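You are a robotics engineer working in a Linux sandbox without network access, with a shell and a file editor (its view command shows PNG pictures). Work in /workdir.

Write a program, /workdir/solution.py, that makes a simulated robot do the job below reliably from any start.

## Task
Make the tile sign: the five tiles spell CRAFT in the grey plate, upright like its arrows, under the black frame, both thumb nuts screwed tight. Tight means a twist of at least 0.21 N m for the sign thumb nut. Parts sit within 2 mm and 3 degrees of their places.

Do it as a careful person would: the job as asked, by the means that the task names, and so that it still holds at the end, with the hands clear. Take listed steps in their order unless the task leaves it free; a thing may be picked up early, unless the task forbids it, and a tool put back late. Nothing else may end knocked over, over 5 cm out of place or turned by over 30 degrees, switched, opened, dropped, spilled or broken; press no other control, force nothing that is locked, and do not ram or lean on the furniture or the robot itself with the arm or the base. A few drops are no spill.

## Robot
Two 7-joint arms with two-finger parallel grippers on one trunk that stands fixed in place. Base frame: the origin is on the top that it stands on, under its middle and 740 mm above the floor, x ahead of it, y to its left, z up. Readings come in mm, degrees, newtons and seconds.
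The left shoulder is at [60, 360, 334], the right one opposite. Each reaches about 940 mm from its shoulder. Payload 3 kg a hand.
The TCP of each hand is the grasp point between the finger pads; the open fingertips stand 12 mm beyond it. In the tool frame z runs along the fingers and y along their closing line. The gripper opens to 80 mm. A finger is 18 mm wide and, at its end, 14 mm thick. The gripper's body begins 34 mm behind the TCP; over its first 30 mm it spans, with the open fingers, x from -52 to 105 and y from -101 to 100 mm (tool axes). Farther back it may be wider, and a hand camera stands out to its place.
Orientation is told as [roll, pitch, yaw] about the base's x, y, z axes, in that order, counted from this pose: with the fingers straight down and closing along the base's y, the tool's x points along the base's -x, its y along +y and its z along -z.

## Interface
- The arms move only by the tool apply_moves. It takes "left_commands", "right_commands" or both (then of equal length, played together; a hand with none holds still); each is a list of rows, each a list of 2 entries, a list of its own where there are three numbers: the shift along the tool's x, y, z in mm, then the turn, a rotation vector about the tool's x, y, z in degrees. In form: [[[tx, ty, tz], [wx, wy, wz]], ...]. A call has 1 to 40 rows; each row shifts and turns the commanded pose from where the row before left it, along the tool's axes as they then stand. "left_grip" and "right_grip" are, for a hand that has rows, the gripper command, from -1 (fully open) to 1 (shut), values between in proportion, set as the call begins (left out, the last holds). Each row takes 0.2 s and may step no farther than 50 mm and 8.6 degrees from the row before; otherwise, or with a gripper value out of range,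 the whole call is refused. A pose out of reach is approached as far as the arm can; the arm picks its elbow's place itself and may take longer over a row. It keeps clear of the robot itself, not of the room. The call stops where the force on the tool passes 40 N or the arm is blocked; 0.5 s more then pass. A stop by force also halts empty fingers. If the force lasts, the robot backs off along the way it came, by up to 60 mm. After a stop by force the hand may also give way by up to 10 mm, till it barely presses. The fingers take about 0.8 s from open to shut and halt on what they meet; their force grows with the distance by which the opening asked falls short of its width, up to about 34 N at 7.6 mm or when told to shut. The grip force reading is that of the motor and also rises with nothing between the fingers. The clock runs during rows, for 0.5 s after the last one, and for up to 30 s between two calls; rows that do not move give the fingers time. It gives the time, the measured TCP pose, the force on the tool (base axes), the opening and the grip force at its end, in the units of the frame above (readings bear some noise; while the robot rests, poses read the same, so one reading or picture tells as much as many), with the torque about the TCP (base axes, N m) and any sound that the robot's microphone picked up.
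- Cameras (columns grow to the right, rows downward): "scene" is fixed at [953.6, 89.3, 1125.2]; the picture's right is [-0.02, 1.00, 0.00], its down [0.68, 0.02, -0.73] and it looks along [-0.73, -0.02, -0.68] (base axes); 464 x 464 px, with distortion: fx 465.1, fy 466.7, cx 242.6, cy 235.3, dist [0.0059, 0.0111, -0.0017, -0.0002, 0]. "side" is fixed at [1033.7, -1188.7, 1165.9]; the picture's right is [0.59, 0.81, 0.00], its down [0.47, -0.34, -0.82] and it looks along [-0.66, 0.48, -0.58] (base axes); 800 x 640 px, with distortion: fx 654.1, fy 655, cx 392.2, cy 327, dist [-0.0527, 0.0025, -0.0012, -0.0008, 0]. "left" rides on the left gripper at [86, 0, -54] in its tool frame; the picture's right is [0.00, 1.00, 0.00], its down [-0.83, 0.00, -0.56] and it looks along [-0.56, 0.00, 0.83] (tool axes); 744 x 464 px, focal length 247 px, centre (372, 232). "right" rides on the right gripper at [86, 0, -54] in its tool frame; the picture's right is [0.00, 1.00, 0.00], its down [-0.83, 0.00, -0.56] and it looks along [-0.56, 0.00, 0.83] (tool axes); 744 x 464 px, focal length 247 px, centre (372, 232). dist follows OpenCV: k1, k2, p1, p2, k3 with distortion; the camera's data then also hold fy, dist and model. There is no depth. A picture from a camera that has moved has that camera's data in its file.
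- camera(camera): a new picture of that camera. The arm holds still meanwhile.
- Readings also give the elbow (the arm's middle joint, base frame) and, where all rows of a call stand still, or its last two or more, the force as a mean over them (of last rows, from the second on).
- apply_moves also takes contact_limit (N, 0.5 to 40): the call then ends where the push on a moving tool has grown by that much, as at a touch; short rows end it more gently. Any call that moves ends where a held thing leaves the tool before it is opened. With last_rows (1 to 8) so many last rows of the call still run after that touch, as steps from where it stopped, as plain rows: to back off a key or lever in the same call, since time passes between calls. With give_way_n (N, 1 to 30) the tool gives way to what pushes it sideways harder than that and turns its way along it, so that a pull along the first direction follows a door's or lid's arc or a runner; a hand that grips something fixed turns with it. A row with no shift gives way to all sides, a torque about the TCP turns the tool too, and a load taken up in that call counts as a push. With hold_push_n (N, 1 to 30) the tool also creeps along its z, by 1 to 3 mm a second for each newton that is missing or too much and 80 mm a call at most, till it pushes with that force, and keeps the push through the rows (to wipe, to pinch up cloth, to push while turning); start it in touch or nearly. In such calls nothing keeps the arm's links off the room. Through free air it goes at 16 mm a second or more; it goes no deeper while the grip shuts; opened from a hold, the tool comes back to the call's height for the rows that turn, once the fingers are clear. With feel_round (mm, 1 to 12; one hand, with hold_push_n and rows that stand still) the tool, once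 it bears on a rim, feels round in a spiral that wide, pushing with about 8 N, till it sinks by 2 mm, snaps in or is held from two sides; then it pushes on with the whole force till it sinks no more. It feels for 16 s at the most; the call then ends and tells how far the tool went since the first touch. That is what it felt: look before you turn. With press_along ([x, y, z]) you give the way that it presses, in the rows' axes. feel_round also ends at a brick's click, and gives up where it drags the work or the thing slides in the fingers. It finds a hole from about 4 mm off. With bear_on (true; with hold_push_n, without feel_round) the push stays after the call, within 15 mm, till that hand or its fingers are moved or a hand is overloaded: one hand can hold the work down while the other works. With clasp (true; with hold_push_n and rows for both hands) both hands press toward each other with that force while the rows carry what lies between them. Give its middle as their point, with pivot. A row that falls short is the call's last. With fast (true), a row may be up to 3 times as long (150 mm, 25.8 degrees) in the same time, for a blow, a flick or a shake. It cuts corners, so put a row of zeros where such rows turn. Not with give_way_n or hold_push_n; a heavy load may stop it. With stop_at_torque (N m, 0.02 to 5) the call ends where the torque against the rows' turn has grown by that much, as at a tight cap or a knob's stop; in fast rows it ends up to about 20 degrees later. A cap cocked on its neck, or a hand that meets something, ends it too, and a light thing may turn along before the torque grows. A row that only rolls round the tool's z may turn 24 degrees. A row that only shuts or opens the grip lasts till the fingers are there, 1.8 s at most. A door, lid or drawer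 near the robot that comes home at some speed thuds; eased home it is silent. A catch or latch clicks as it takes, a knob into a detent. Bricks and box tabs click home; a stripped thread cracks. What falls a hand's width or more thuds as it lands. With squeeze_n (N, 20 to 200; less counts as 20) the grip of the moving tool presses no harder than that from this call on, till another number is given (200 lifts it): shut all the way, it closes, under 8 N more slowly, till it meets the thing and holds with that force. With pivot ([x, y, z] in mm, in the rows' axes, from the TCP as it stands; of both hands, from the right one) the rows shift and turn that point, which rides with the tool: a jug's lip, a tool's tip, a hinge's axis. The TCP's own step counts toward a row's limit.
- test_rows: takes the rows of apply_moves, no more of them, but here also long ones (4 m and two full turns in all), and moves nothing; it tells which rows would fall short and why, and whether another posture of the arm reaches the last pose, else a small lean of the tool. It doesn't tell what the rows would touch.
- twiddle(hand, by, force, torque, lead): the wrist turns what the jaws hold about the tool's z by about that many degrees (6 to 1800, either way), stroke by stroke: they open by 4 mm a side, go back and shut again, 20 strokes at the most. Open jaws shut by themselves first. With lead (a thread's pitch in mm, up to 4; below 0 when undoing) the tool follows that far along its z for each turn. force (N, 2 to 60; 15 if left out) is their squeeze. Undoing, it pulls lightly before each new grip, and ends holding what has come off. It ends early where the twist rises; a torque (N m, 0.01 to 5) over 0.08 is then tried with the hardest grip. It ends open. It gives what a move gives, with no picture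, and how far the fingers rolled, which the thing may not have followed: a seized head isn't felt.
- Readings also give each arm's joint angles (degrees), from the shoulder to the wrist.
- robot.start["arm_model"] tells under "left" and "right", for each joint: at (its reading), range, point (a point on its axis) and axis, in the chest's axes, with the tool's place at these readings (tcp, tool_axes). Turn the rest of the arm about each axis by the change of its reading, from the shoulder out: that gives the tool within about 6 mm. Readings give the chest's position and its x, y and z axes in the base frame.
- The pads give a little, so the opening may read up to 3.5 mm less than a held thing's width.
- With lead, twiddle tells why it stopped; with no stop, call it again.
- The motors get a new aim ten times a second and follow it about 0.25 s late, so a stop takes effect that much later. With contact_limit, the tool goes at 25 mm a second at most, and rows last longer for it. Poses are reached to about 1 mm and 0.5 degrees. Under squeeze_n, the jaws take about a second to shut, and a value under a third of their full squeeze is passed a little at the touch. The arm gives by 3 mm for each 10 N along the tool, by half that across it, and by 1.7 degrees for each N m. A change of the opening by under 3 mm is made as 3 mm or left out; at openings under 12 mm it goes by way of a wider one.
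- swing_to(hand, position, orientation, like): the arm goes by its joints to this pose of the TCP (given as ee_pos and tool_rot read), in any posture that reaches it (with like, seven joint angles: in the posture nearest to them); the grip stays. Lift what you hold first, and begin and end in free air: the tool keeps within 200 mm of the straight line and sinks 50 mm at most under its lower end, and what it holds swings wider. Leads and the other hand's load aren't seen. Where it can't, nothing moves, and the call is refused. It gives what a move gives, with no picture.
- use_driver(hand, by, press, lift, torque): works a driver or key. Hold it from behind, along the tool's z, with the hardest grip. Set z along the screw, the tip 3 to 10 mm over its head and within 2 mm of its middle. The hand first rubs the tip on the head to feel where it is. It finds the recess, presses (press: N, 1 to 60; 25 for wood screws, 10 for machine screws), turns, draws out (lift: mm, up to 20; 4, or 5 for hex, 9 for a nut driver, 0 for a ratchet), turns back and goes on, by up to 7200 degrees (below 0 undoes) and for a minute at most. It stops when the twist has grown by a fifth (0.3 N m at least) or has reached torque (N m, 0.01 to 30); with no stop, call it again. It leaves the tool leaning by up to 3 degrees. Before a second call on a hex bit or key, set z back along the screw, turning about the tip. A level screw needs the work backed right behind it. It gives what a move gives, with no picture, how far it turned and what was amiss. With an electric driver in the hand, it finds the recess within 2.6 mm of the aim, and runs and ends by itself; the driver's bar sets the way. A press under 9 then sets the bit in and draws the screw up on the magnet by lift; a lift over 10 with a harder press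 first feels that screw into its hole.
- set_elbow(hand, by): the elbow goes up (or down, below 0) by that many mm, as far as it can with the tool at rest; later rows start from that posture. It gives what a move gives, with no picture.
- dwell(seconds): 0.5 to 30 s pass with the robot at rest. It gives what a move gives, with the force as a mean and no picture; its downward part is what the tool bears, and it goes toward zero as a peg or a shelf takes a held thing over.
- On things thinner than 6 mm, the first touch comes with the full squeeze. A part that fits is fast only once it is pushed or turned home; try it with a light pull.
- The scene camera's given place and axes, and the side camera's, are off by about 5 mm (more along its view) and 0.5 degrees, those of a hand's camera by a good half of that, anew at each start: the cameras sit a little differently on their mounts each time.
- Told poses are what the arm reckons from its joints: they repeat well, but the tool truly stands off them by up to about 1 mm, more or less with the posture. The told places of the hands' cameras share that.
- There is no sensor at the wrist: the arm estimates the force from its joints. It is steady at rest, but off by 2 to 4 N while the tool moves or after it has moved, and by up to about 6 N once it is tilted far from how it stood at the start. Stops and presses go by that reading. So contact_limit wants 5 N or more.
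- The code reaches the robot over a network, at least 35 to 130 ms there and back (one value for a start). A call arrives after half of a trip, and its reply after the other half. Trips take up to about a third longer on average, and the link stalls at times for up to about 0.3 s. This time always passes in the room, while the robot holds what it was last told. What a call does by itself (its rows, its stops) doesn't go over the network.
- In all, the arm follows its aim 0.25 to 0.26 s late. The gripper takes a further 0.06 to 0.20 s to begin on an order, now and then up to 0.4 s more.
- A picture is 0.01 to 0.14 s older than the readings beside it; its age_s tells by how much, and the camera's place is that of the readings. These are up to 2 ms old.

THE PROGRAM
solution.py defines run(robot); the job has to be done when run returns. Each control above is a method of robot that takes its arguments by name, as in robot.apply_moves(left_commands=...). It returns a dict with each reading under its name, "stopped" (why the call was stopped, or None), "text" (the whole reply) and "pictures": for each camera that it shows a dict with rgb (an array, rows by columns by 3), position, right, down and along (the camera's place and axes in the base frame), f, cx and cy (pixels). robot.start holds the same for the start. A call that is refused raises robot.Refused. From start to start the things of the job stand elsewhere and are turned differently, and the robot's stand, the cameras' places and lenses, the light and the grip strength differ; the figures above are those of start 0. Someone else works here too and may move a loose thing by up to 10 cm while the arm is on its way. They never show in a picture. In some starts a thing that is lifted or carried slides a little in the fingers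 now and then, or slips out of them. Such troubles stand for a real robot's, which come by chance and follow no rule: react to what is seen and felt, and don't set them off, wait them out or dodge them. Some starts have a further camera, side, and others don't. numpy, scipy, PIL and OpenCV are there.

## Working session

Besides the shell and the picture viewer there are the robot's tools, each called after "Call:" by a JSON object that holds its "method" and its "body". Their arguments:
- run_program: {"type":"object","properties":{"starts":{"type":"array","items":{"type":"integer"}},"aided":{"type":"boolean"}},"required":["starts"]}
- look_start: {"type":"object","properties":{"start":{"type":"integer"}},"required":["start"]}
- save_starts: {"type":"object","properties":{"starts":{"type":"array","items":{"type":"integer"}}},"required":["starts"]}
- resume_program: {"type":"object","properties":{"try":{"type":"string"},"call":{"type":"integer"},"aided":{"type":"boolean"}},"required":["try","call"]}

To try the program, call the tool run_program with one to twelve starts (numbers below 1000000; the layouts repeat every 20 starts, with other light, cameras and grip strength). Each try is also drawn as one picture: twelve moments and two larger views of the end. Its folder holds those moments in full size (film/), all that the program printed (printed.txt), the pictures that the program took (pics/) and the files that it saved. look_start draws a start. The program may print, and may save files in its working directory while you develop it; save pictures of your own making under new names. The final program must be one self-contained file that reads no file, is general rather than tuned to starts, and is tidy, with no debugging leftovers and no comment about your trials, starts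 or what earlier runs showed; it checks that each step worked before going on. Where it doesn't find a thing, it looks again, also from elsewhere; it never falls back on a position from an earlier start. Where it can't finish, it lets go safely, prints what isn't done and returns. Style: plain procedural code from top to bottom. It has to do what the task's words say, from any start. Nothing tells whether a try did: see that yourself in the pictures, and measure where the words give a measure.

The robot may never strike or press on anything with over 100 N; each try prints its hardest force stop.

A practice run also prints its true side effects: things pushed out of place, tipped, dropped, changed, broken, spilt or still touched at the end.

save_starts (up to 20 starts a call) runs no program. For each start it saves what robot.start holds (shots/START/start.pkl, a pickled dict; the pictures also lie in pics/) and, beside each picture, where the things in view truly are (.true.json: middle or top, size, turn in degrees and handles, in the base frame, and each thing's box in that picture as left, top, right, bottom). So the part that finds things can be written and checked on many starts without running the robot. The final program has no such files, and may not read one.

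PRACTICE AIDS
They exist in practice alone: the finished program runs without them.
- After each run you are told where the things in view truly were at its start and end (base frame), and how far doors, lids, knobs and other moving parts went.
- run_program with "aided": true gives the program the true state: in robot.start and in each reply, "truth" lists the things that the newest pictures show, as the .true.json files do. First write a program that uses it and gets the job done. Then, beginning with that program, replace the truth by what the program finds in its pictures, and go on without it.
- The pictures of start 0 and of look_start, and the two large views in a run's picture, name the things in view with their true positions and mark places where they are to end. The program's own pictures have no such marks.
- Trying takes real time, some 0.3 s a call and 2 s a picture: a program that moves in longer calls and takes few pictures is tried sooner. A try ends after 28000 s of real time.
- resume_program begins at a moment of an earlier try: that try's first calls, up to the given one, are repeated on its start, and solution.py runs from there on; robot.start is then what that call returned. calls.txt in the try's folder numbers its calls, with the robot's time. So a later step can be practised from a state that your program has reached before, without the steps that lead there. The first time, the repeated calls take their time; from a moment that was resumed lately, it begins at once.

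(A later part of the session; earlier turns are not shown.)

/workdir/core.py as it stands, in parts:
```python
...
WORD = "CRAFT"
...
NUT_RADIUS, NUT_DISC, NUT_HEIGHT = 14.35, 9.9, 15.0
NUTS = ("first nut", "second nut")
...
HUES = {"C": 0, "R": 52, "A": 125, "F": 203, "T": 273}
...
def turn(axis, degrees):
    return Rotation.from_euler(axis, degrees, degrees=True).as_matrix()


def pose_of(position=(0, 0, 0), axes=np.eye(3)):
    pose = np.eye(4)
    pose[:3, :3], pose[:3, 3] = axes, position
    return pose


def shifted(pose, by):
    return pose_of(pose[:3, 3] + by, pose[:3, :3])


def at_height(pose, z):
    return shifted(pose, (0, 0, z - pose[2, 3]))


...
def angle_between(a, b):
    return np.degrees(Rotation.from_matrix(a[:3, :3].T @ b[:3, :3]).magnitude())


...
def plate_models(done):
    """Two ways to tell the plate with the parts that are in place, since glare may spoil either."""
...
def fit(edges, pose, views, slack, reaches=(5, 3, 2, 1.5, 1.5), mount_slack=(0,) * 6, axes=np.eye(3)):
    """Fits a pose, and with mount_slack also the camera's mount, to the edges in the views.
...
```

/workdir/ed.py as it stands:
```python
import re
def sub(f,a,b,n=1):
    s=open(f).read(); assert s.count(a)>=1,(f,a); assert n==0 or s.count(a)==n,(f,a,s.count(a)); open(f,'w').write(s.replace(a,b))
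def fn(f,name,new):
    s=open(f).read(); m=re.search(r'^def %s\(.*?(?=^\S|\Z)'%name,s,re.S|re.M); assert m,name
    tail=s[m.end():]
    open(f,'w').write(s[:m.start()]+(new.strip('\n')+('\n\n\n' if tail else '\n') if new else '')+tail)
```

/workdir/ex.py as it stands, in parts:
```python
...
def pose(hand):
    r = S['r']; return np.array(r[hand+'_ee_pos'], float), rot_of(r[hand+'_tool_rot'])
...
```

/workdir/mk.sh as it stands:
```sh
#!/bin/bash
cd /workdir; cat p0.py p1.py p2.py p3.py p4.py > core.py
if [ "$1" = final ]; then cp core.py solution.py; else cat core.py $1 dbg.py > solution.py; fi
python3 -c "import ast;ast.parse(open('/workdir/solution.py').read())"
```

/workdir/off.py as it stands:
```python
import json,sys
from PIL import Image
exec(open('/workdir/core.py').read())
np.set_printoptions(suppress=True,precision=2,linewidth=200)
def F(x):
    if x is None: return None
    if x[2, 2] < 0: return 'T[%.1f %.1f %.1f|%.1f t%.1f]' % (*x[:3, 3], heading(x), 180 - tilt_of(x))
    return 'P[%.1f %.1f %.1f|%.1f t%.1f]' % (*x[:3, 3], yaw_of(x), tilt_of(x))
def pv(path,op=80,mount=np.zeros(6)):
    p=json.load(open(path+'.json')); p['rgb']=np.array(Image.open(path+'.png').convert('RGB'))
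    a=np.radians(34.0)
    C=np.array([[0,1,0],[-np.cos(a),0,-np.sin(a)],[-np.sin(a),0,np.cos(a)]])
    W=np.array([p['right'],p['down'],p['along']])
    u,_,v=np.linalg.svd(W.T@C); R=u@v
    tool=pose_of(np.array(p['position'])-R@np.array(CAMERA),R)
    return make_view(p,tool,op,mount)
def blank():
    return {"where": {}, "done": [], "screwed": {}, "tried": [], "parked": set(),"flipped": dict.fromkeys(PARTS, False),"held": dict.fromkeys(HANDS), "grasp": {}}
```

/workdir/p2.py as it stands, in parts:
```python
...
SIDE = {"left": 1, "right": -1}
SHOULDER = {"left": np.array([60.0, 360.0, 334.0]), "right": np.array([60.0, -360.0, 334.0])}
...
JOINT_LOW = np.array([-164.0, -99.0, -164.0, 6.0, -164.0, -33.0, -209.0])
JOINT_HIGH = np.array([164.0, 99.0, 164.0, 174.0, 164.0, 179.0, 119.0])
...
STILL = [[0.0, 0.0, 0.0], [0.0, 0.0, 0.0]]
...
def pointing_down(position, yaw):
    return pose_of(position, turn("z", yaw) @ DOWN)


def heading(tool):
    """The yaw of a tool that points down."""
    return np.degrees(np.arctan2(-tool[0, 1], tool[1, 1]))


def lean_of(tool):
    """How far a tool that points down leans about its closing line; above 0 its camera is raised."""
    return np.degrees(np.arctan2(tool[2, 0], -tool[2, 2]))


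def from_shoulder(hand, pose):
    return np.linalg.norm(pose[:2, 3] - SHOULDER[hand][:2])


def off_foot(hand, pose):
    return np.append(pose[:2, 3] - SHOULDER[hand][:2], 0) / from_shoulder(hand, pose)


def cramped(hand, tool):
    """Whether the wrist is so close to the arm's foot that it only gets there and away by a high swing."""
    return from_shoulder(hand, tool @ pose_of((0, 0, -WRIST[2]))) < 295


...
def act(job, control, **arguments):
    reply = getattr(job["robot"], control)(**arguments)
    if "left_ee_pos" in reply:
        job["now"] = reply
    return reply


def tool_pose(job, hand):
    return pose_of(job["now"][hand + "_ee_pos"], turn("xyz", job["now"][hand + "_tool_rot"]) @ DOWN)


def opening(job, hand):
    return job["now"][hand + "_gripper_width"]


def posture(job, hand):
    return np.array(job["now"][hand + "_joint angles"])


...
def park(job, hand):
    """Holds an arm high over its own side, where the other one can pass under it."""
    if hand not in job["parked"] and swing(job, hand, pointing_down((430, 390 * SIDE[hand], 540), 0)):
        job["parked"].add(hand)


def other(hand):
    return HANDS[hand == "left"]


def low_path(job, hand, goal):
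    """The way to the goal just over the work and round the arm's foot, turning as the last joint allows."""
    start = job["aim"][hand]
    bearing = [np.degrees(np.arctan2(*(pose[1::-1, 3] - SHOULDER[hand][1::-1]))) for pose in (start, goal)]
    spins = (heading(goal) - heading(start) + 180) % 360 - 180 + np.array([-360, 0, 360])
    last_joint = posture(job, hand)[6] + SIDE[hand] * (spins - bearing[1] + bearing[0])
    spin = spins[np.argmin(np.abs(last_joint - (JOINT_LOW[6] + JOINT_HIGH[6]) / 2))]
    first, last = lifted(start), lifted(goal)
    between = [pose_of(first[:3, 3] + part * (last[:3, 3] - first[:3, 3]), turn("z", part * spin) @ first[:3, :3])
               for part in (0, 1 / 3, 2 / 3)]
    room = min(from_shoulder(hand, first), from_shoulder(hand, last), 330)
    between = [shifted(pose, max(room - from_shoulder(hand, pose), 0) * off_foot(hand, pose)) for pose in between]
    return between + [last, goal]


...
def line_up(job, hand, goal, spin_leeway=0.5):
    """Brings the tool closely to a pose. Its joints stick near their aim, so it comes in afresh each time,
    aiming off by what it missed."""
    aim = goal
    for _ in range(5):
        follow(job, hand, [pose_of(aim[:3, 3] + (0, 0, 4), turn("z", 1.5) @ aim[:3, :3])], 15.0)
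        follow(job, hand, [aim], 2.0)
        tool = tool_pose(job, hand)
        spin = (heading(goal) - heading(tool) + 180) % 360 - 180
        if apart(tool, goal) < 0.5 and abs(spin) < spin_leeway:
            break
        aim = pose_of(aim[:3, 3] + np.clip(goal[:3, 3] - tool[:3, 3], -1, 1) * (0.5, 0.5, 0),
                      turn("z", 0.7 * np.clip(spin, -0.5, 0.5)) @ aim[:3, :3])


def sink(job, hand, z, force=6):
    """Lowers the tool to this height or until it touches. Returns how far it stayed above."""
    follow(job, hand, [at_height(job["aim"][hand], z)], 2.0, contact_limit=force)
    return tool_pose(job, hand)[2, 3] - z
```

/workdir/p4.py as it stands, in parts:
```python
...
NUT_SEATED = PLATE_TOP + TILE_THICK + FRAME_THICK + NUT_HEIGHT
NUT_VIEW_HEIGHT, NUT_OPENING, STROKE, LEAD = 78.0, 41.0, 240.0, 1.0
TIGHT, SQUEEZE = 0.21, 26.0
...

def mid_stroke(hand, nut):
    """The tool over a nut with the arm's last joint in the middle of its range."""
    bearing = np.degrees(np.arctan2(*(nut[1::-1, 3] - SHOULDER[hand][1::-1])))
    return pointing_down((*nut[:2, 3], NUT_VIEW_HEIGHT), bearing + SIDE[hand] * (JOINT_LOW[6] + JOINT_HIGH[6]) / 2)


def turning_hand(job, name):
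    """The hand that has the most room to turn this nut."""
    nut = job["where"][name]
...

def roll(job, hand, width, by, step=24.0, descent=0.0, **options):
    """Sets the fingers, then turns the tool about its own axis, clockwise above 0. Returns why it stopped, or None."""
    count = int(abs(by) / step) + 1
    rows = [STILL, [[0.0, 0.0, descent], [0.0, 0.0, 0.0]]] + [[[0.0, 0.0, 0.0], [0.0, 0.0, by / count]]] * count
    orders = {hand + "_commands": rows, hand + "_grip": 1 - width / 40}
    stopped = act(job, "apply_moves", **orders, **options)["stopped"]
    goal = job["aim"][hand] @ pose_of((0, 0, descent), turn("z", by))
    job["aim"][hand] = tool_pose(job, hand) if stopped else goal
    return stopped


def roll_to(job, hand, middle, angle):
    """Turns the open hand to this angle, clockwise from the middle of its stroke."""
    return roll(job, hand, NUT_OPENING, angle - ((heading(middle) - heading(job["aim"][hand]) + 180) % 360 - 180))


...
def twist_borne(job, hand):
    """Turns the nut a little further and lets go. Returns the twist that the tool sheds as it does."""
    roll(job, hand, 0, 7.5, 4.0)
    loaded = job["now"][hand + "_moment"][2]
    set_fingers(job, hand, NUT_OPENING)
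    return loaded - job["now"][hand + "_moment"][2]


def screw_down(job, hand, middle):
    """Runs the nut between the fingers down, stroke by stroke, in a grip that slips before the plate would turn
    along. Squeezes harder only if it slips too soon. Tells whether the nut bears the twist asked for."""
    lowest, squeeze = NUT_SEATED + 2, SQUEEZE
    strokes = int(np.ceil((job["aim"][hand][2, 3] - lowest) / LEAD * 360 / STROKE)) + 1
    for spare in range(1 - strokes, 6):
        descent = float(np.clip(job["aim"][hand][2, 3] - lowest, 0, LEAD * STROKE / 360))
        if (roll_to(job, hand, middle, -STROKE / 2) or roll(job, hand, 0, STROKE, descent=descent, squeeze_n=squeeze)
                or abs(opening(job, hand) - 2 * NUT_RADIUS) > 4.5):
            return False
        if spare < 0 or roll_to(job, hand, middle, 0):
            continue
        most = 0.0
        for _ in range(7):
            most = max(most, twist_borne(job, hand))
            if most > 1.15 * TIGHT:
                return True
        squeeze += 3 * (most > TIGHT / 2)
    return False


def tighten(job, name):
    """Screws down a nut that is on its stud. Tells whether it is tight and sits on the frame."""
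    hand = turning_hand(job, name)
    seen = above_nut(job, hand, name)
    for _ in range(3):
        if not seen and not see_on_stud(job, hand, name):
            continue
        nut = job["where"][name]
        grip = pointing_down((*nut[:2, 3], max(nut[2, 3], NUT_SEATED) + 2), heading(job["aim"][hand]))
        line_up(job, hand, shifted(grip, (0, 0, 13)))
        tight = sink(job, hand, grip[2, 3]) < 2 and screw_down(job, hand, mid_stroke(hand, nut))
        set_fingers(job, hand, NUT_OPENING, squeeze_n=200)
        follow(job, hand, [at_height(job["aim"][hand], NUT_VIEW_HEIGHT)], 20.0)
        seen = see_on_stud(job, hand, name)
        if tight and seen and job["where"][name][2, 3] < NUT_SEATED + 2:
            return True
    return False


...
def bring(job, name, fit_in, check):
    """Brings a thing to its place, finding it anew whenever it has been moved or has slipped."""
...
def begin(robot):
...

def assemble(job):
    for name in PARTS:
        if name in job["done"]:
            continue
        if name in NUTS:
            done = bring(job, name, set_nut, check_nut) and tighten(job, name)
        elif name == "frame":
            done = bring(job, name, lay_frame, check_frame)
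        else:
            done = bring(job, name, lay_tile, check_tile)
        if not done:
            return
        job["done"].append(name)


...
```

Call:
{"method": "resume_program", "body": {"try": "050_start514", "call": 343, "aided": false}}

```text
start 514: the program ran to its end; ended at 513 s after 4 calls; force stops 0; side effects: ts nut1 is still touched; picture: runs/052_start514/film.png
truly, at the start (base frame, mm): sign plate middle [254.0, -85.0, 19.0], turned -97.0 degrees; purple letter tile middle [397.0, 236.0, 20.0], turned -66.0 degrees; green letter tile middle [360.0, 318.0, 20.0], turned 24.0 degrees; yellow letter tile middle [315.0, 199.0, 20.0], turned -66.0 degrees; red letter tile middle [353.0, -353.0, 20.0], turned -174.0 degrees; blue letter tile middle [363.0, -443.0, 20.0], turned -84.0 degrees; sign frame middle [433.0, -57.0, 23.0], turned -107.0 degrees; sign thumb nut middle [276.0, 304.0, 16.0], turned -112.0 degrees; sign thumb nut middle [278.0, -387.0, 16.0], turned -98.0 degrees; frame rest board middle [433.0, -57.0, 10.0], turned -107.0 degrees; right tile board middle [313.0, -403.0, 8.0], turned -84.0 degrees; first print browser page middle [363.0, -792.0, 553.0], turned to -44.0 degrees (shut -55.0, open 55.0); left tile board middle [337.0, 258.0, 8.0], turned -66.0 degrees
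truly, at the end (base frame, mm): sign plate middle [253.0, -87.0, 19.0], turned -96.0 degrees; purple letter tile middle [240.0, -202.0, 16.0], turned -96.0 degrees; green letter tile middle [253.0, -87.0, 16.0], turned -97.0 degrees; yellow letter tile middle [259.0, -29.0, 16.0], turned -97.0 degrees; red letter tile middle [266.0, 29.0, 16.0], turned -96.0 degrees; blue letter tile middle [246.0, -144.0, 16.0], turned -96.0 degrees; sign frame middle [252.0, -87.0, 25.0], turned -96.0 degrees; sign thumb nut middle [271.0, 72.0, 34.0], turned 144.0 degrees; sign thumb nut middle [235.0, -246.0, 40.0], turned 50.0 degrees; right tile board middle [313.0, -403.0, 8.0], turned -84.0 degrees; frame rest board middle [433.0, -57.0, 10.0], turned -107.0 degrees; first print browser page middle [363.0, -792.0, 553.0], turned to -44.0 degrees (shut -55.0, open 55.0)
truly, parts that move: first print browser page turns from -55 (shut) to 55 (open) degrees: -44 at the start, -44 to -44 on the way, -44 at the end
None ['clock: 504.3', 'left_ee_pos: [233.5, -244.5, 49.0]', 'left_tool_rot: [0.1, 0.1, -54.5]', 'left_ft_force: [2.0, 4.5, 0.1]', 'left_moment: [-0.21, 0.13, 0.12]', 'left_gripper_width: 28.9', 'left_gripper_force: 20.3', 'left_joint angles: [80.0, 38.5, -6.1, 108.1, 6.7, 33.9, 15.2]', 'left_elbow: [113.9, 104.2, 530.1]', "left hand out of reach, approached as far as the arm can: row 5 (row 5: the arm would meet the robot's body; short by 0.0 mm and 10.0 degrees)", "left joints allow a turn about the tool's z of: [250.0, -60.0]"]
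middle -118.98577661502306
None 2.2 s [0.0, 0.3, 1.3] [ 89.2  39.8 -15.5 107.6  17.9  35.   63.7] clock: 506.5
None 2.1 s [-0.1, -0.1, -54.4] [ 79.5  38.5  -5.6 108.2   6.4  33.4  15.4] clock: 508.6
None 2.1 s [-0.2, 0.2, 13.3] [ 92.5  40.6 -18.8 107.5  21.5  35.3  73.5] clock: 510.7
None 2.6 s [-0.1, 0.2, -54.6] [ 78.8  38.6  -4.8 108.1   5.7  33.6  15.7] clock: 513.3
```

```bash
cd /workdir && python3 - <<'E'
from ed import sub, fn
sub('p2.py','''def cramped(hand, tool):''','''def bearing(hand, pose):
    return np.degrees(np.arctan2(*off_foot(hand, pose)[1::-1]))


def cramped(hand, tool):''')
sub('p2.py','''def lean_of(tool):''','''def spin_to(tool, goal):
    """The shortest turn from one heading to another, anticlockwise above 0."""
    return (heading(goal) - heading(tool) + 180) % 360 - 180


def lean_of(tool):''')
sub('p2.py','''    bearing = [np.degrees(np.arctan2(*(pose[1::-1, 3] - SHOULDER[hand][1::-1]))) for pose in (start, goal)]
    spins = (heading(goal) - heading(start) + 180) % 360 - 180 + np.array([-360, 0, 360])
    last_joint = posture(job, hand)[6] + SIDE[hand] * (spins - bearing[1] + bearing[0])
''','''    spins = spin_to(start, goal) + np.array([-360, 0, 360])
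    last_joint = posture(job, hand)[6] + SIDE[hand] * (spins - bearing(hand, goal) + bearing(hand, start))
''')
sub('p2.py','''        spin = (heading(goal) - heading(tool) + 180) % 360 - 180
''','''        spin = spin_to(tool, goal)
''')
fn('p4.py','mid_stroke','''def mid_stroke(hand, nut):
    """The tool over a nut where it can turn far both ways: with the arm's last joint in the middle of its range,
    or, close to the other arm's foot, with the narrow back of the hand toward that."""
    position = (*nut[:2, 3], NUT_VIEW_HEIGHT)
    if from_shoulder(other(hand), nut) < 230:
        return pointing_down(position, bearing(other(hand), nut) + 180)
    return pointing_down(position, bearing(hand, nut) + SIDE[hand] * (JOINT_LOW[6] + JOINT_HIGH[6]) / 2)
''')
fn('p4.py','roll','''def roll(job, hand, width, by, step=24.0, descent=0.0, **options):
    """Sets the fingers, then turns the tool about its own axis, clockwise above 0, as far as the arm can.
    Returns why it was stopped, or None."""
    count = int(abs(by) / step) + 1
    rows = [STILL, [[0.0, 0.0, descent], [0.0, 0.0, 0.0]]] + [[[0.0, 0.0, 0.0], [0.0, 0.0, by / count]]] * count
    orders = {hand + "_commands": rows, hand + "_grip": 1 - width / 40}
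    stopped = act(job, "apply_moves", **orders, **options)["stopped"]
    tool, goal = tool_pose(job, hand), job["aim"][hand] @ pose_of((0, 0, descent), turn("z", by))
    job["aim"][hand] = tool if stopped or angle_between(tool, goal) > 4 else goal
    return stopped
''')
sub('p4.py','''angle - ((heading(middle) - heading(job["aim"][hand]) + 180) % 360 - 180))''','''angle - spin_to(job["aim"][hand], middle))''')
fn('p4.py','screw_down','''def screw_down(job, hand, middle):
    """Runs the nut between the fingers down, stroke by stroke, in a grip that slips before the plate would turn
    along. Squeezes harder only if it slips too soon. Tells whether the nut bears the twist asked for."""
    lowest, squeeze = NUT_SEATED + 2, SQUEEZE
    to_go = (job["aim"][hand][2, 3] - lowest) / LEAD * 360 + STROKE
    while to_go > -5 * STROKE:
        descent = float(np.clip(job["aim"][hand][2, 3] - lowest, 0, LEAD * STROKE / 360))
        stopped = roll_to(job, hand, middle, -STROKE / 2)
        begun = spin_to(job["aim"][hand], middle)
        stopped = stopped or roll(job, hand, 0, STROKE / 2 - begun, descent=descent, squeeze_n=squeeze)
        turned = spin_to(job["aim"][hand], middle) - begun
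        if stopped or turned < 30 or abs(opening(job, hand) - 2 * NUT_RADIUS) > 4.5:
            return False
        to_go -= turned
        if to_go > 0 or roll_to(job, hand, middle, 0):
            continue
        most = 0.0
        for _ in range(7):
            most = max(most, twist_borne(job, hand))
            if most > 1.15 * TIGHT:
                return True
        squeeze += 3 * (most > TIGHT / 2)
    return False
''')
sub('p4.py','''        grip = pointing_down((*nut[:2, 3], max(nut[2, 3], NUT_SEATED) + 2), heading(job["aim"][hand]))
        line_up(job, hand, shifted(grip, (0, 0, 13)))
        tight = sink(job, hand, grip[2, 3]) < 2 and screw_down(job, hand, mid_stroke(hand, nut))
''','''        grip = at_height(mid_stroke(hand, nut), max(nut[2, 3], NUT_SEATED) + 2)
        roll_to(job, hand, grip, 0)
        line_up(job, hand, shifted(grip, (0, 0, 13)))
        tight = sink(job, hand, grip[2, 3]) < 2 and screw_down(job, hand, grip)
''')
fn('p4.py','assemble','''def assemble(job):
    for name, fit_in, check in [(letter, lay_tile, check_tile) for letter in WORD] + [("frame", lay_frame, check_frame)]:
        if not bring(job, name, fit_in, check):
            return
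        job["done"].append(name)
    for name in NUTS:
        if bring(job, name, set_nut, check_nut) and tighten(job, name):
            job["done"].append(name)
''')
sub('p4.py','''    for name, fit_in, check in [(letter, lay_tile, check_tile) for letter in WORD] + [("frame", lay_frame, check_frame)]:
        if not bring(job, name, fit_in, check):
''','''    for name in (*WORD, "frame"):
        fit_in, check = (lay_tile, check_tile) if name in HUES else (lay_frame, check_frame)
        if not bring(job, name, fit_in, check):
''')
E
cat > x_tw.py <<'E'


def run(robot):
    job = begin(type('R', (), dict(start=robot.dwell(seconds=0.5))))
    job['robot'] = robot
    job['done'] = [*WORD, 'frame', 'first nut']; job['screwed'] = {'first nut': -1, 'second nut': 1}
    job['parked'] = {'right'}
    job['where']['plate'] = pose_of((253, -86.5, 11), turn('z', -96.7))
    job['where']['second nut'] = pose_of((233.5, -245.5, 48))
    job['mount']['left'] = MOUNT
    job['aim']['left'] = pointing_down(job['aim']['left'][:3, 3], heading(job['aim']['left']))
    print('RESULT', tighten(job, 'second nut'))
    park(job, 'left')
E
python3 - <<'E'
import sys; sys.path.insert(0,'/workdir')
import subprocess; subprocess.run(['/workdir/mk.sh'])
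from core import *
import off,glob
# the left camera's mount in that try, from its own calibration pictures
fs=[f for f in sorted(glob.glob('/workdir/runs/050_start514/pics/*_left.png')) if 8<int(f.split('/')[-1][:3])<30]
views=[off.pv(f) for f in fs]; views=[v for v in views if abs(v['tool'][2,3]-135)<5]
plate=pose_of((254,-85,11),turn('z',-97)); m=np.zeros(6)
for k in range(2):
    plate,m,share,_=fit(plate_models([])[0],plate,[dict(v,mount=m) for v in views],(3,3,0,0,0,2),(9,7,5,3,2,1.5),mount_slack=(3,3,3,.3,.3,.3))
print(len(views),m.round(2),share,plate[:3,3])
open('/workdir/x_tw.py','a').write('\n\nMOUNT = np.array(%s)\n'%m.round(2).tolist())
E
./mk.sh x_tw.py; awk 'length>120 {print FILENAME": "FNR": "length}' core.py
```

```text
Traceback (most recent call last):
  File "<stdin>", line 7, in <module>
  File "/workdir/off.py", line 10, in pv
    p=json.load(open(path+'.json')); p['rgb']=np.array(Image.open(path+'.png').convert('RGB'))
                ~~~~^^^^^^^^^^^^^^
FileNotFoundError: [Errno 2] No such file or directory: '/workdir/runs/050_start514/pics/011_left.png.json'
```

Call:
{"method": "resume_program", "body": {"try": "050_start514", "call": 336, "aided": false}}

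```text
start 514: the program crashed; ended at 496 s after 1 calls; force stops 0; side effects: none; picture: runs/053_start514/film.png
truly, at the start (base frame, mm): sign plate middle [254.0, -85.0, 19.0], turned -97.0 degrees; purple letter tile middle [397.0, 236.0, 20.0], turned -66.0 degrees; green letter tile middle [360.0, 318.0, 20.0], turned 24.0 degrees; yellow letter tile middle [315.0, 199.0, 20.0], turned -66.0 degrees; red letter tile middle [353.0, -353.0, 20.0], turned -174.0 degrees; blue letter tile middle [363.0, -443.0, 20.0], turned -84.0 degrees; sign frame middle [433.0, -57.0, 23.0], turned -107.0 degrees; sign thumb nut middle [276.0, 304.0, 16.0], turned -112.0 degrees; sign thumb nut middle [278.0, -387.0, 16.0], turned -98.0 degrees; frame rest board middle [433.0, -57.0, 10.0], turned -107.0 degrees; right tile board middle [313.0, -403.0, 8.0], turned -84.0 degrees; first print browser page middle [363.0, -792.0, 553.0], turned to -44.0 degrees (shut -55.0, open 55.0); left tile board middle [337.0, 258.0, 8.0], turned -66.0 degrees
truly, at the end (base frame, mm): sign plate middle [253.0, -86.0, 19.0], turned -96.0 degrees; purple letter tile middle [240.0, -202.0, 16.0], turned -96.0 degrees; green letter tile middle [253.0, -86.0, 16.0], turned -97.0 degrees; yellow letter tile middle [259.0, -29.0, 16.0], turned -97.0 degrees; red letter tile middle [266.0, 29.0, 16.0], turned -96.0 degrees; blue letter tile middle [246.0, -144.0, 16.0], turned -96.0 degrees; sign frame middle [252.0, -87.0, 25.0], turned -96.0 degrees; sign thumb nut middle [271.0, 73.0, 34.0], turned 144.0 degrees; sign thumb nut middle [235.0, -245.0, 40.0], turned -138.0 degrees; right tile board middle [313.0, -403.0, 8.0], turned -84.0 degrees; frame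 rest board middle [433.0, -57.0, 10.0], turned -107.0 degrees; first print browser page middle [363.0, -792.0, 553.0], turned to -44.0 degrees (shut -55.0, open 55.0)
truly, parts that move: first print browser page turns from -55 (shut) to 55 (open) degrees: -44 at the start, -44 to -44 on the way, -44 at the end
                                                                                                                                                                                                                                                                                                                                                                                                                                                                                                                                                                                                                                                                                                                                                                                                                                                                                                                                                                                                                                                                                                                                                                                                                                                                                                                                                                                                                                                                                                                                                                                                                                                                                                                                                                                                                                                                                                                                                                                                                                                                          
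END None None 0 calls 0 s
Traceback (most recent call last):
  File "solution.py", line 1577, in run
    try: _run(robot)
         ~~~~^^^^^^^
  File "solution.py", line 1511, in run
    job['mount']['left'] = MOUNT
                           ^^^^^
NameError: name 'MOUNT' is not defined
```

```bash
cd /workdir && cat off.py | head -20 && python3 - <<'E'
import sys; sys.path.insert(0,'/workdir')
from core import *
import off,glob
fs=[f[:-4] for f in sorted(glob.glob('/workdir/runs/050_start514/pics/*_left.png')) if 8<int(f.split('/')[-1][:3])<30]
views=[off.pv(f) for f in fs]; print([v['tool'][:3,3].round() for v in views]); views=[v for v in views if abs(v['tool'][2,3]-135)<5]
plate=pose_of((254,-85,11),turn('z',-97)); m=np.zeros(6)
for k in range(2):
    plate,m,share,_=fit(plate_models([])[0],plate,[dict(v,mount=m) for v in views],(3,3,0,0,0,2),(9,7,5,3,2,1.5),mount_slack=(3,3,3,.3,.3,.3))
print(len(views),m.round(2),share,plate[:3,3])
open('/workdir/x_tw.py','a').write('\n\nMOUNT = np.array(%s)\n'%m.round(2).tolist())
E
./mk.sh x_tw.py; grep -n "^MOUNT" solution.py; awk 'length>120 {print FILENAME": "FNR": "length}' core.py; grep -n "def spin_to\|def bearing\|to_go = " core.py
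```

```text
import json,sys
from PIL import Image
exec(open('/workdir/core.py').read())
np.set_printoptions(suppress=True,precision=2,linewidth=200)
def F(x):
    if x is None: return None
    if x[2, 2] < 0: return 'T[%.1f %.1f %.1f|%.1f t%.1f]' % (*x[:3, 3], heading(x), 180 - tilt_of(x))
    return 'P[%.1f %.1f %.1f|%.1f t%.1f]' % (*x[:3, 3], yaw_of(x), tilt_of(x))
def pv(path,op=80,mount=np.zeros(6)):
    p=json.load(open(path+'.json')); p['rgb']=np.array(Image.open(path+'.png').convert('RGB'))
    a=np.radians(34.0)
    C=np.array([[0,1,0],[-np.cos(a),0,-np.sin(a)],[-np.sin(a),0,np.cos(a)]])
    W=np.array([p['right'],p['down'],p['along']])
    u,_,v=np.linalg.svd(W.T@C); R=u@v
    tool=pose_of(np.array(p['position'])-R@np.array(CAMERA),R)
    return make_view(p,tool,op,mount)
def blank():
    return {"where": {}, "done": [], "screwed": {}, "tried": [], "parked": set(),"flipped": dict.fromkeys(PARTS, False),"held": dict.fromkeys(HANDS), "grasp": {}}
[array([249., -85., 135.]), array([ 241., -154.,  136.]), array([ 241., -154.,  136.]), array([249., -84., 136.])]
4 [-0.85 -0.26 -2.39  0.08  0.24  0.33] 0.9919743178170144 [252.48 -85.31  11.  ]
1517:MOUNT = np.array([-0.85, -0.26, -2.39, 0.08, 0.24, 0.33])
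373:def spin_to(tool, goal):
391:def bearing(hand, pose):
1394:    to_go = (job["aim"][hand][2, 3] - lowest) / LEAD * 360 + STROKE
```

```bash
cd /workdir && ls && cat mk.sh && cat x_tw.py && wc -l core.py solution.py
```

```text
an.py
bak
base.py
cal0.pkl
core.py
dbg.py
dv.py
e1.py
e2.py
e3.py
e70.py
e71.py
e72.py
e73.py
e74.py
e75.py
e76.py
e9.py
ed.py
ex.py
fkt.py
geo.py
geo2.py
gl.py
glyphs.pkl
kin.py
kin0.py
letters.txt
lg
lq
mk.sh
mk_letters.py
o1.png
o1.txt
o2.txt
off.py
p0.py
p1.py
p1_before.py
p2.py
p2_old.py
p3.py
p4.py
p4_old.py
pics
reg.py
res.py
runs
seg
sh.py
sheet.py
shots
solution.py
start0
t1.py
t2.py
t20.py
t3.py
t30.py
t31.py
t32.py
t33.py
t34.py
t35.py
t36.py
t40.py
t41.py
t42.py
t43.py
t44.py
t45.py
t46.py
t50.py
t51.pkl
t51.py
t52.py
t53.py
t54.py
t55.py
t56.py
t57.py
t58.py
t60.py
t61.py
t62.py
t70.py
t71.py
t72.py
t73.py
t74.py
t75.py
util.py
v
x1.py
x2.py
x3.py
x_edge.txt
x_p1.py
x_probe.py
x_res.py
x_tw.py
#!/bin/bash
cd /workdir; cat p0.py p1.py p2.py p3.py p4.py > core.py
if [ "$1" = final ]; then cp core.py solution.py; else cat core.py $1 dbg.py > solution.py; fi
python3 -c "import ast;ast.parse(open('/workdir/solution.py').read())"


def run(robot):
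    job = begin(type('R', (), dict(start=robot.dwell(seconds=0.5))))
    job['robot'] = robot
    job['done'] = [*WORD, 'frame', 'first nut']; job['screwed'] = {'first nut': -1, 'second nut': 1}
    job['parked'] = {'right'}
    job['where']['plate'] = pose_of((253, -86.5, 11), turn('z', -96.7))
    job['where']['second nut'] = pose_of((233.5, -245.5, 48))
    job['mount']['left'] = MOUNT
    job['aim']['left'] = pointing_down(job['aim']['left'][:3, 3], heading(job['aim']['left']))
    print('RESULT', tighten(job, 'second nut'))
    park(job, 'left')


MOUNT = np.array([-0.85, -0.26, -2.39, 0.08, 0.24, 0.33])
  1501 core.py
  1585 solution.py
  3086 total
```

Call:
{"method": "resume_program", "body": {"try": "050_start514", "call": 336, "aided": false}}

```text
start 514: the program ran to its end; ended at 608 s after 48 calls; force stops 0; side effects: none; picture: runs/054_start514/film.png
truly, at the start (base frame, mm): sign plate middle [254.0, -85.0, 19.0], turned -97.0 degrees; purple letter tile middle [397.0, 236.0, 20.0], turned -66.0 degrees; green letter tile middle [360.0, 318.0, 20.0], turned 24.0 degrees; yellow letter tile middle [315.0, 199.0, 20.0], turned -66.0 degrees; red letter tile middle [353.0, -353.0, 20.0], turned -174.0 degrees; blue letter tile middle [363.0, -443.0, 20.0], turned -84.0 degrees; sign frame middle [433.0, -57.0, 23.0], turned -107.0 degrees; sign thumb nut middle [276.0, 304.0, 16.0], turned -112.0 degrees; sign thumb nut middle [278.0, -387.0, 16.0], turned -98.0 degrees; frame rest board middle [433.0, -57.0, 10.0], turned -107.0 degrees; right tile board middle [313.0, -403.0, 8.0], turned -84.0 degrees; first print browser page middle [363.0, -792.0, 553.0], turned to -44.0 degrees (shut -55.0, open 55.0);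 left tile board middle [337.0, 258.0, 8.0], turned -66.0 degrees
truly, at the end (base frame, mm): sign plate middle [253.0, -86.0, 19.0], turned -97.0 degrees; purple letter tile middle [239.0, -201.0, 16.0], turned -97.0 degrees; green letter tile middle [253.0, -86.0, 16.0], turned -97.0 degrees; yellow letter tile middle [259.0, -28.0, 16.0], turned -97.0 degrees; red letter tile middle [266.0, 30.0, 16.0], turned -97.0 degrees; blue letter tile middle [246.0, -143.0, 16.0], turned -97.0 degrees; sign frame middle [252.0, -86.0, 24.0], turned -97.0 degrees; sign thumb nut middle [272.0, 73.0, 34.0], turned 144.0 degrees; sign thumb nut middle [234.0, -244.0, 34.0], turned -160.0 degrees; first print browser page middle [363.0, -792.0, 553.0], turned to -44.0 degrees (shut -55.0, open 55.0)
truly, parts that move: first print browser page turns from -55 (shut) to 55 (open) degrees: -44 at the start, -44 to -44 on the way, -44 at the end
                                                                                                                                                                                                                                                                                                                                                                                                                                                                                                                                                                                                                                                                                                                                                                                                                                                                                                                                                                                                                                                                                                                                                                                                                                                                                                                                                                                                                                                                                                   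                                                                                                                                                                                                                                                                                                                                                                                                                                                                                                                                                                                                                                                                                                                                                                                                                                                                                                                                                                                          
END ['C', 'R', 'A', 'F', 'T', 'frame', 'first nut'] {'first nut': -1, 'second nut': 1} 47 calls 146 s
```

```bash
cd /workdir && cat runs/054_start514/printed.txt | cut -c1-220 | head -120
```

```text
>tighten  second nut
 #1 498s l apply T[232.9 -246.0 80.3|-146.7 t0.4] w40.7 q [ 64  35  10 109 -10  37 -66] E [155 130 546] F [-1.5, 0.2, -2.8] M0.09 G0  
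  #2 499s l apply T[233.2 -246.0 67.1|-145.1 t0.3] w40.7 q [ 65  37  10 108 -10  36 -64] E [156 124 538] F [-0.8, -0.2, -2.0] M0.09 G0  
  #3 500s l apply T[233.0 -245.9 63.2|-146.5 t0.3] w40.7 q [ 64  37  10 108 -10  36 -66] E [158 123 536] F [-0.1, 1.5, -2.2] M0.12 G0  
  #4 501s l apply T[233.2 -245.5 67.5|-145.1 t0.3] w40.7 q [ 64  37  10 108 -10  36 -64] E [157 125 539] F [-0.4, 0.4, -2.4] M0.06 G0  
  #5 502s l apply T[233.2 -245.4 63.5|-146.6 t0.3] w40.7 q [ 64  37  10 108 -11  36 -66] E [158 123 537] F [0.4, 0.3, -1.5] M0.16 G0  
 line_up  left T[233.5 -245.5 63.0|-146.6 t0.0] = None 
  #6 504s l apply T[233.6 -245.0 49.5|-146.5 t0.3] w40.7 q [ 64  39  10 108 -11  34 -65] E [160 118 529] F [1.3, -2.2, -2.1] M0.15 G0  
 sink  left 50.00 = -0.50 
 >screw_down  left T[233.5 -245.5 50.0|-146.6 t0.0]
  #7 506s l apply T[233.7 -244.9 49.8|-25.9 t0.2] w40.7 q [ 88  39 -14 108  16  34  38] E [ 91  99 528] F [1.9, -0.8, -1.8] M0.17 G0  
  #8 510s l apply T[233.3 -245.7 49.8|93.3 t0.1] w28.9 q [  44   44   31  106  -35   39 -171] E [224 140 512] F [-2.7, -1.3, -0.8] M-0.06 G19 [] 
  #9 513s l apply T[233.4 -245.0 49.7|-26.3 t0.1] w40.7 q [ 87  39 -13 108  15  34  38] E [ 92  99 528] F [-0.2, 0.3, -2.7] M0.03 G0  
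  #10 516s l apply T[233.1 -245.5 49.4|93.3 t0.1] w28.9 q [  44   44   31  106  -35   39 -171] E [225 141 511] F [0.3, 2.6, -1.1] M-0.02 G21 [] 
  #11 520s l apply T[233.6 -245.2 48.5|-25.7 t0.1] w40.7 q [ 88  40 -14 108  16  35  38] E [ 90  98 527] F [-0.7, -0.9, -1.5] M0.12 G0  
  #12 523s l apply T[233.1 -245.1 48.0|93.4 t0.2] w28.9 q [  44   44   31  107  -35   39 -170] E [226 141 511] F [-0.7, 1.1, -1.8] M0.08 G24 [] 
  #13 526s l apply T[233.3 -244.7 47.4|-25.9 t0.2] w40.7 q [ 87  40 -13 108  14  34  39] E [ 93  98 527] F [0.0, 1.2, -1.1] M0.09 G0  
  #14 530s l apply T[232.9 -244.7 47.1|93.4 t0.1] w28.9 q [  44   45   31  106  -35   39 -170] E [226 140 510] F [0.3, 0.9, -0.5] M0.04 G21 [] 
  #15 533s l apply T[234.0 -245.1 46.6|-26.0 t0.2] w40.7 q [ 87  40 -14 108  16  34  38] E [ 92  97 526] F [2.2, -0.2, -2.2] M0.11 G0  
  #16 537s l apply T[232.9 -244.8 46.9|93.3 t0.1] w28.9 q [  43   45   32  106  -36   40 -170] E [229 141 508] F [-1.2, 2.6, -1.1] M0.05 G21 [] 
  #17 541s l apply T[233.7 -245.0 45.6|-26.3 t0.2] w40.7 q [ 86  40 -12 108  14  34  38] E [ 95  98 526] F [2.5, 1.1, -2.4] M0.14 G0  
  #18 544s l apply T[233.4 -244.0 45.9|93.3 t0.2] w28.9 q [  42   45   33  106  -38   40 -169] E [232 142 507] F [-1.0, 4.0, -2.1] M0.16 G21 [] 
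  #19 548s l apply T[233.2 -245.4 44.9|-26.2 t0.3] w40.7 q [ 85  40 -11 108  13  34  39] E [ 99  99 526] F [-0.7, -1.0, -1.5] M0.17 G0  
  #20 552s l apply T[233.1 -244.6 45.3|93.2 t0.2] w28.9 q [  42   46   34  106  -38   40 -169] E [234 143 505] F [-4.1, 1.2, -2.4] M-0.01 G21 [] 
  #21 555s l apply T[234.0 -245.2 45.3|-25.7 t0.2] w40.7 q [ 85  40 -12 108  14  34  39] E [ 98  98 526] F [-0.4, -0.5, -1.1] M0.14 G0  
  #22 559s l apply T[233.0 -244.6 44.7|93.4 t0.0] w28.9 q [  42   46   34  106  -39   40 -169] E [235 143 504] F [-0.8, 3.1, -0.8] M0.09 G21 [] 
  #23 563s l apply T[233.2 -245.1 44.4|-26.1 t0.2] w40.7 q [ 83  40 -10 108  11  34  41] E [104 100 526] F [0.1, -0.7, -1.7] M0.13 G0  
  #24 566s l apply T[232.8 -245.1 43.8|93.5 t0.3] w28.9 q [  41   47   35  106  -40   41 -168] E [239 144 501] F [-1.9, 3.5, 0.7] M0.33 G22 [] 
  #25 570s l apply T[233.4 -245.2 43.2|-26.0 t0.1] w40.7 q [ 83  40  -9 108  10  34  41] E [105  99 526] F [1.5, 0.7, -2.8] M0.04 G0  
  #26 574s l apply T[232.6 -244.9 43.8|93.5 t0.2] w28.9 q [  40   47   36  106  -41   41 -167] E [242 146 500] F [-2.0, -2.2, -2.7] M0.35 G20 [] 
  #27 577s l apply T[233.1 -245.2 43.4|-26.2 t0.3] w40.7 q [ 82  39  -8 108  10  34  41] E [108 100 526] F [-0.3, -0.5, -2.5] M0.15 G0  
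  #28 581s l apply T[233.0 -244.9 43.9|93.8 t0.2] w28.9 q [  40   47   36  106  -41   41 -167] E [242 146 500] F [1.6, 2.0, -1.2] M0.16 G19 [] 
  #29 583s l apply T[234.1 -245.1 43.2|-146.0 t0.3] w40.7 q [ 60  40  14 108 -16  34 -62] E [175 120 524] F [0.2, 0.4, -0.2] M-0.15 G0  
   #30 585s l apply T[233.6 -245.0 43.2|-153.4 t0.2] w29.3 q [ 59  40  15 108 -18  34 -68] E [179 122 523] F [2.0, 0.9, -2.9] M0.18 G23 [] 
   #31 586s l apply T[233.6 -245.0 43.2|-153.9 t0.2] w41.4 q [ 59  40  16 108 -18  34 -69] E [179 122 523] F [2.1, -0.1, -2.6] M-0.02 G0  
  twist_borne  left = 0.20 
   #32 588s l apply T[233.6 -244.9 43.3|-160.9 t0.2] w29.6 q [ 57  41  17 108 -19  34 -75] E [184 123 522] F [1.4, 0.3, -3.3] M0.23 G22 [] 
   #33 589s l apply T[233.7 -244.9 43.3|-161.6 t0.2] w40.7 q [ 57  41  17 107 -19  34 -75] E [184 123 522] F [1.3, -0.1, -3.4] M0.07 G0  
  twist_borne  left = 0.16 
   #34 591s l apply T[233.2 -245.0 43.3|-168.8 t0.1] w29.3 q [ 56  41  18 107 -21  35 -81] E [188 125 521] F [1.5, 1.6, -0.5] M0.11 G20 [] 
   #35 592s l apply T[233.1 -245.0 43.2|-168.8 t0.1] w41.0 q [ 56  41  18 107 -21  35 -81] E [188 125 521] F [1.8, 0.9, -1.8] M0.10 G0  
  twist_borne  left = 0.01 
   #36 594s l apply T[232.8 -245.1 44.1|-175.8 t0.1] w28.9 q [ 54  41  20 107 -23  35 -87] E [192 126 520] F [-2.6, -2.4, -1.0] M0.28 G20 [] 
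   #37 595s l apply T[233.6 -244.6 43.8|-176.4 t0.1] w40.7 q [ 54  41  20 107 -23  35 -88] E [193 127 520] F [-0.7, -1.5, -1.4] M0.07 G0  
  twist_borne  left = 0.21 
   #38 597s l apply T[233.6 -245.0 43.9|176.6 t0.1] w29.3 q [ 53  42  21 107 -24  36 -94] E [197 128 519] F [0.8, 2.4, 0.1] M0.39 G23 [] 
   #39 598s l apply T[233.6 -245.0 43.9|176.0 t0.1] w41.4 q [ 53  42  22 107 -25  36 -94] E [197 128 519] F [0.4, -0.2, -1.3] M0.12 G0  
  twist_borne  left = 0.27 
 screw_down  = True 
 #40 599s l apply T[233.6 -245.0 43.9|176.0 t0.1] w41.4 q [ 53  42  22 107 -25  36 -94] E [197 128 519] F [0.3, -0.2, -1.3] M0.13 G0  
 #41 600s l apply T[233.7 -245.4 77.7|176.0 t0.1] w41.4 q [ 51  38  24 108 -23  39 -95] E [193 141 537] F [-0.2, -0.5, -3.5] M0.03 G0  
  #42 601s l apply T[233.4 -245.1 77.5|138.4 t0.2] w41.4 q [  45   40   31  108  -31   40 -128] E [213 148 530] F [-0.1, -0.4, -2.1] M0.02 G0  
  #44 604s l apply T[233.7 -245.3 77.7|-70.8 t0.3] w41.4 q [ 71  35   3 109  -3  36   5] E [136 124 546] F [1.2, -0.8, -1.2] M0.05 G0  
  fit see_on_stud (v43 v45) P[235.4 -246.6 45.4|0.0 t0.0] 0.33 19
  fit see_on_stud (v43 v45) P[232.7 -244.1 41.5|0.0 t0.0] 0.78 46
  fit see_on_stud (v43 v45) P[232.7 -244.1 41.5|0.0 t0.0] 0.77 46
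  fit see_on_stud (v43 v45) P[235.4 -246.6 45.4|0.0 t0.0] 0.33 19
  fit see_on_stud (v43 v45) P[231.7 -240.7 44.8|0.0 t0.0] 0.34 20
  fit see_on_stud (v43 v45) P[236.7 -247.5 47.1|0.0 t0.0] 0.28 16
  fit see_on_stud (v43 v45) P[231.4 -239.5 46.6|0.0 t0.0] 0.13 8
  see_plate  v43 = True P[250.9 -85.7 10.9|-96.6 t0.0]
 see_on_stud  left second nut = True 
tighten  = True 
RESULT True
#46 605s l apply T[281.7 -172.4 134.4|-71.5 t0.1] w41.4 q [ 66  21   1 122   0  37  -4] E [136 184 599] F [0.4, -0.5, -2.4] M0.07 G0  
#47 608s l swing T[429.9 390.1 540.3|0.1 t0.2] w41.4 q [ -4 -32   0 119   0  93  -4] E [-36 353 646] F [1.3, 0.3, -1.8] M0.06 G0  
                                                                                                                                                                                                                            
END ['C', 'R', 'A', 'F', 'T', 'frame', 'first nut'] {'first nut': -1, 'second nut': 1} 47 calls 146 s
```

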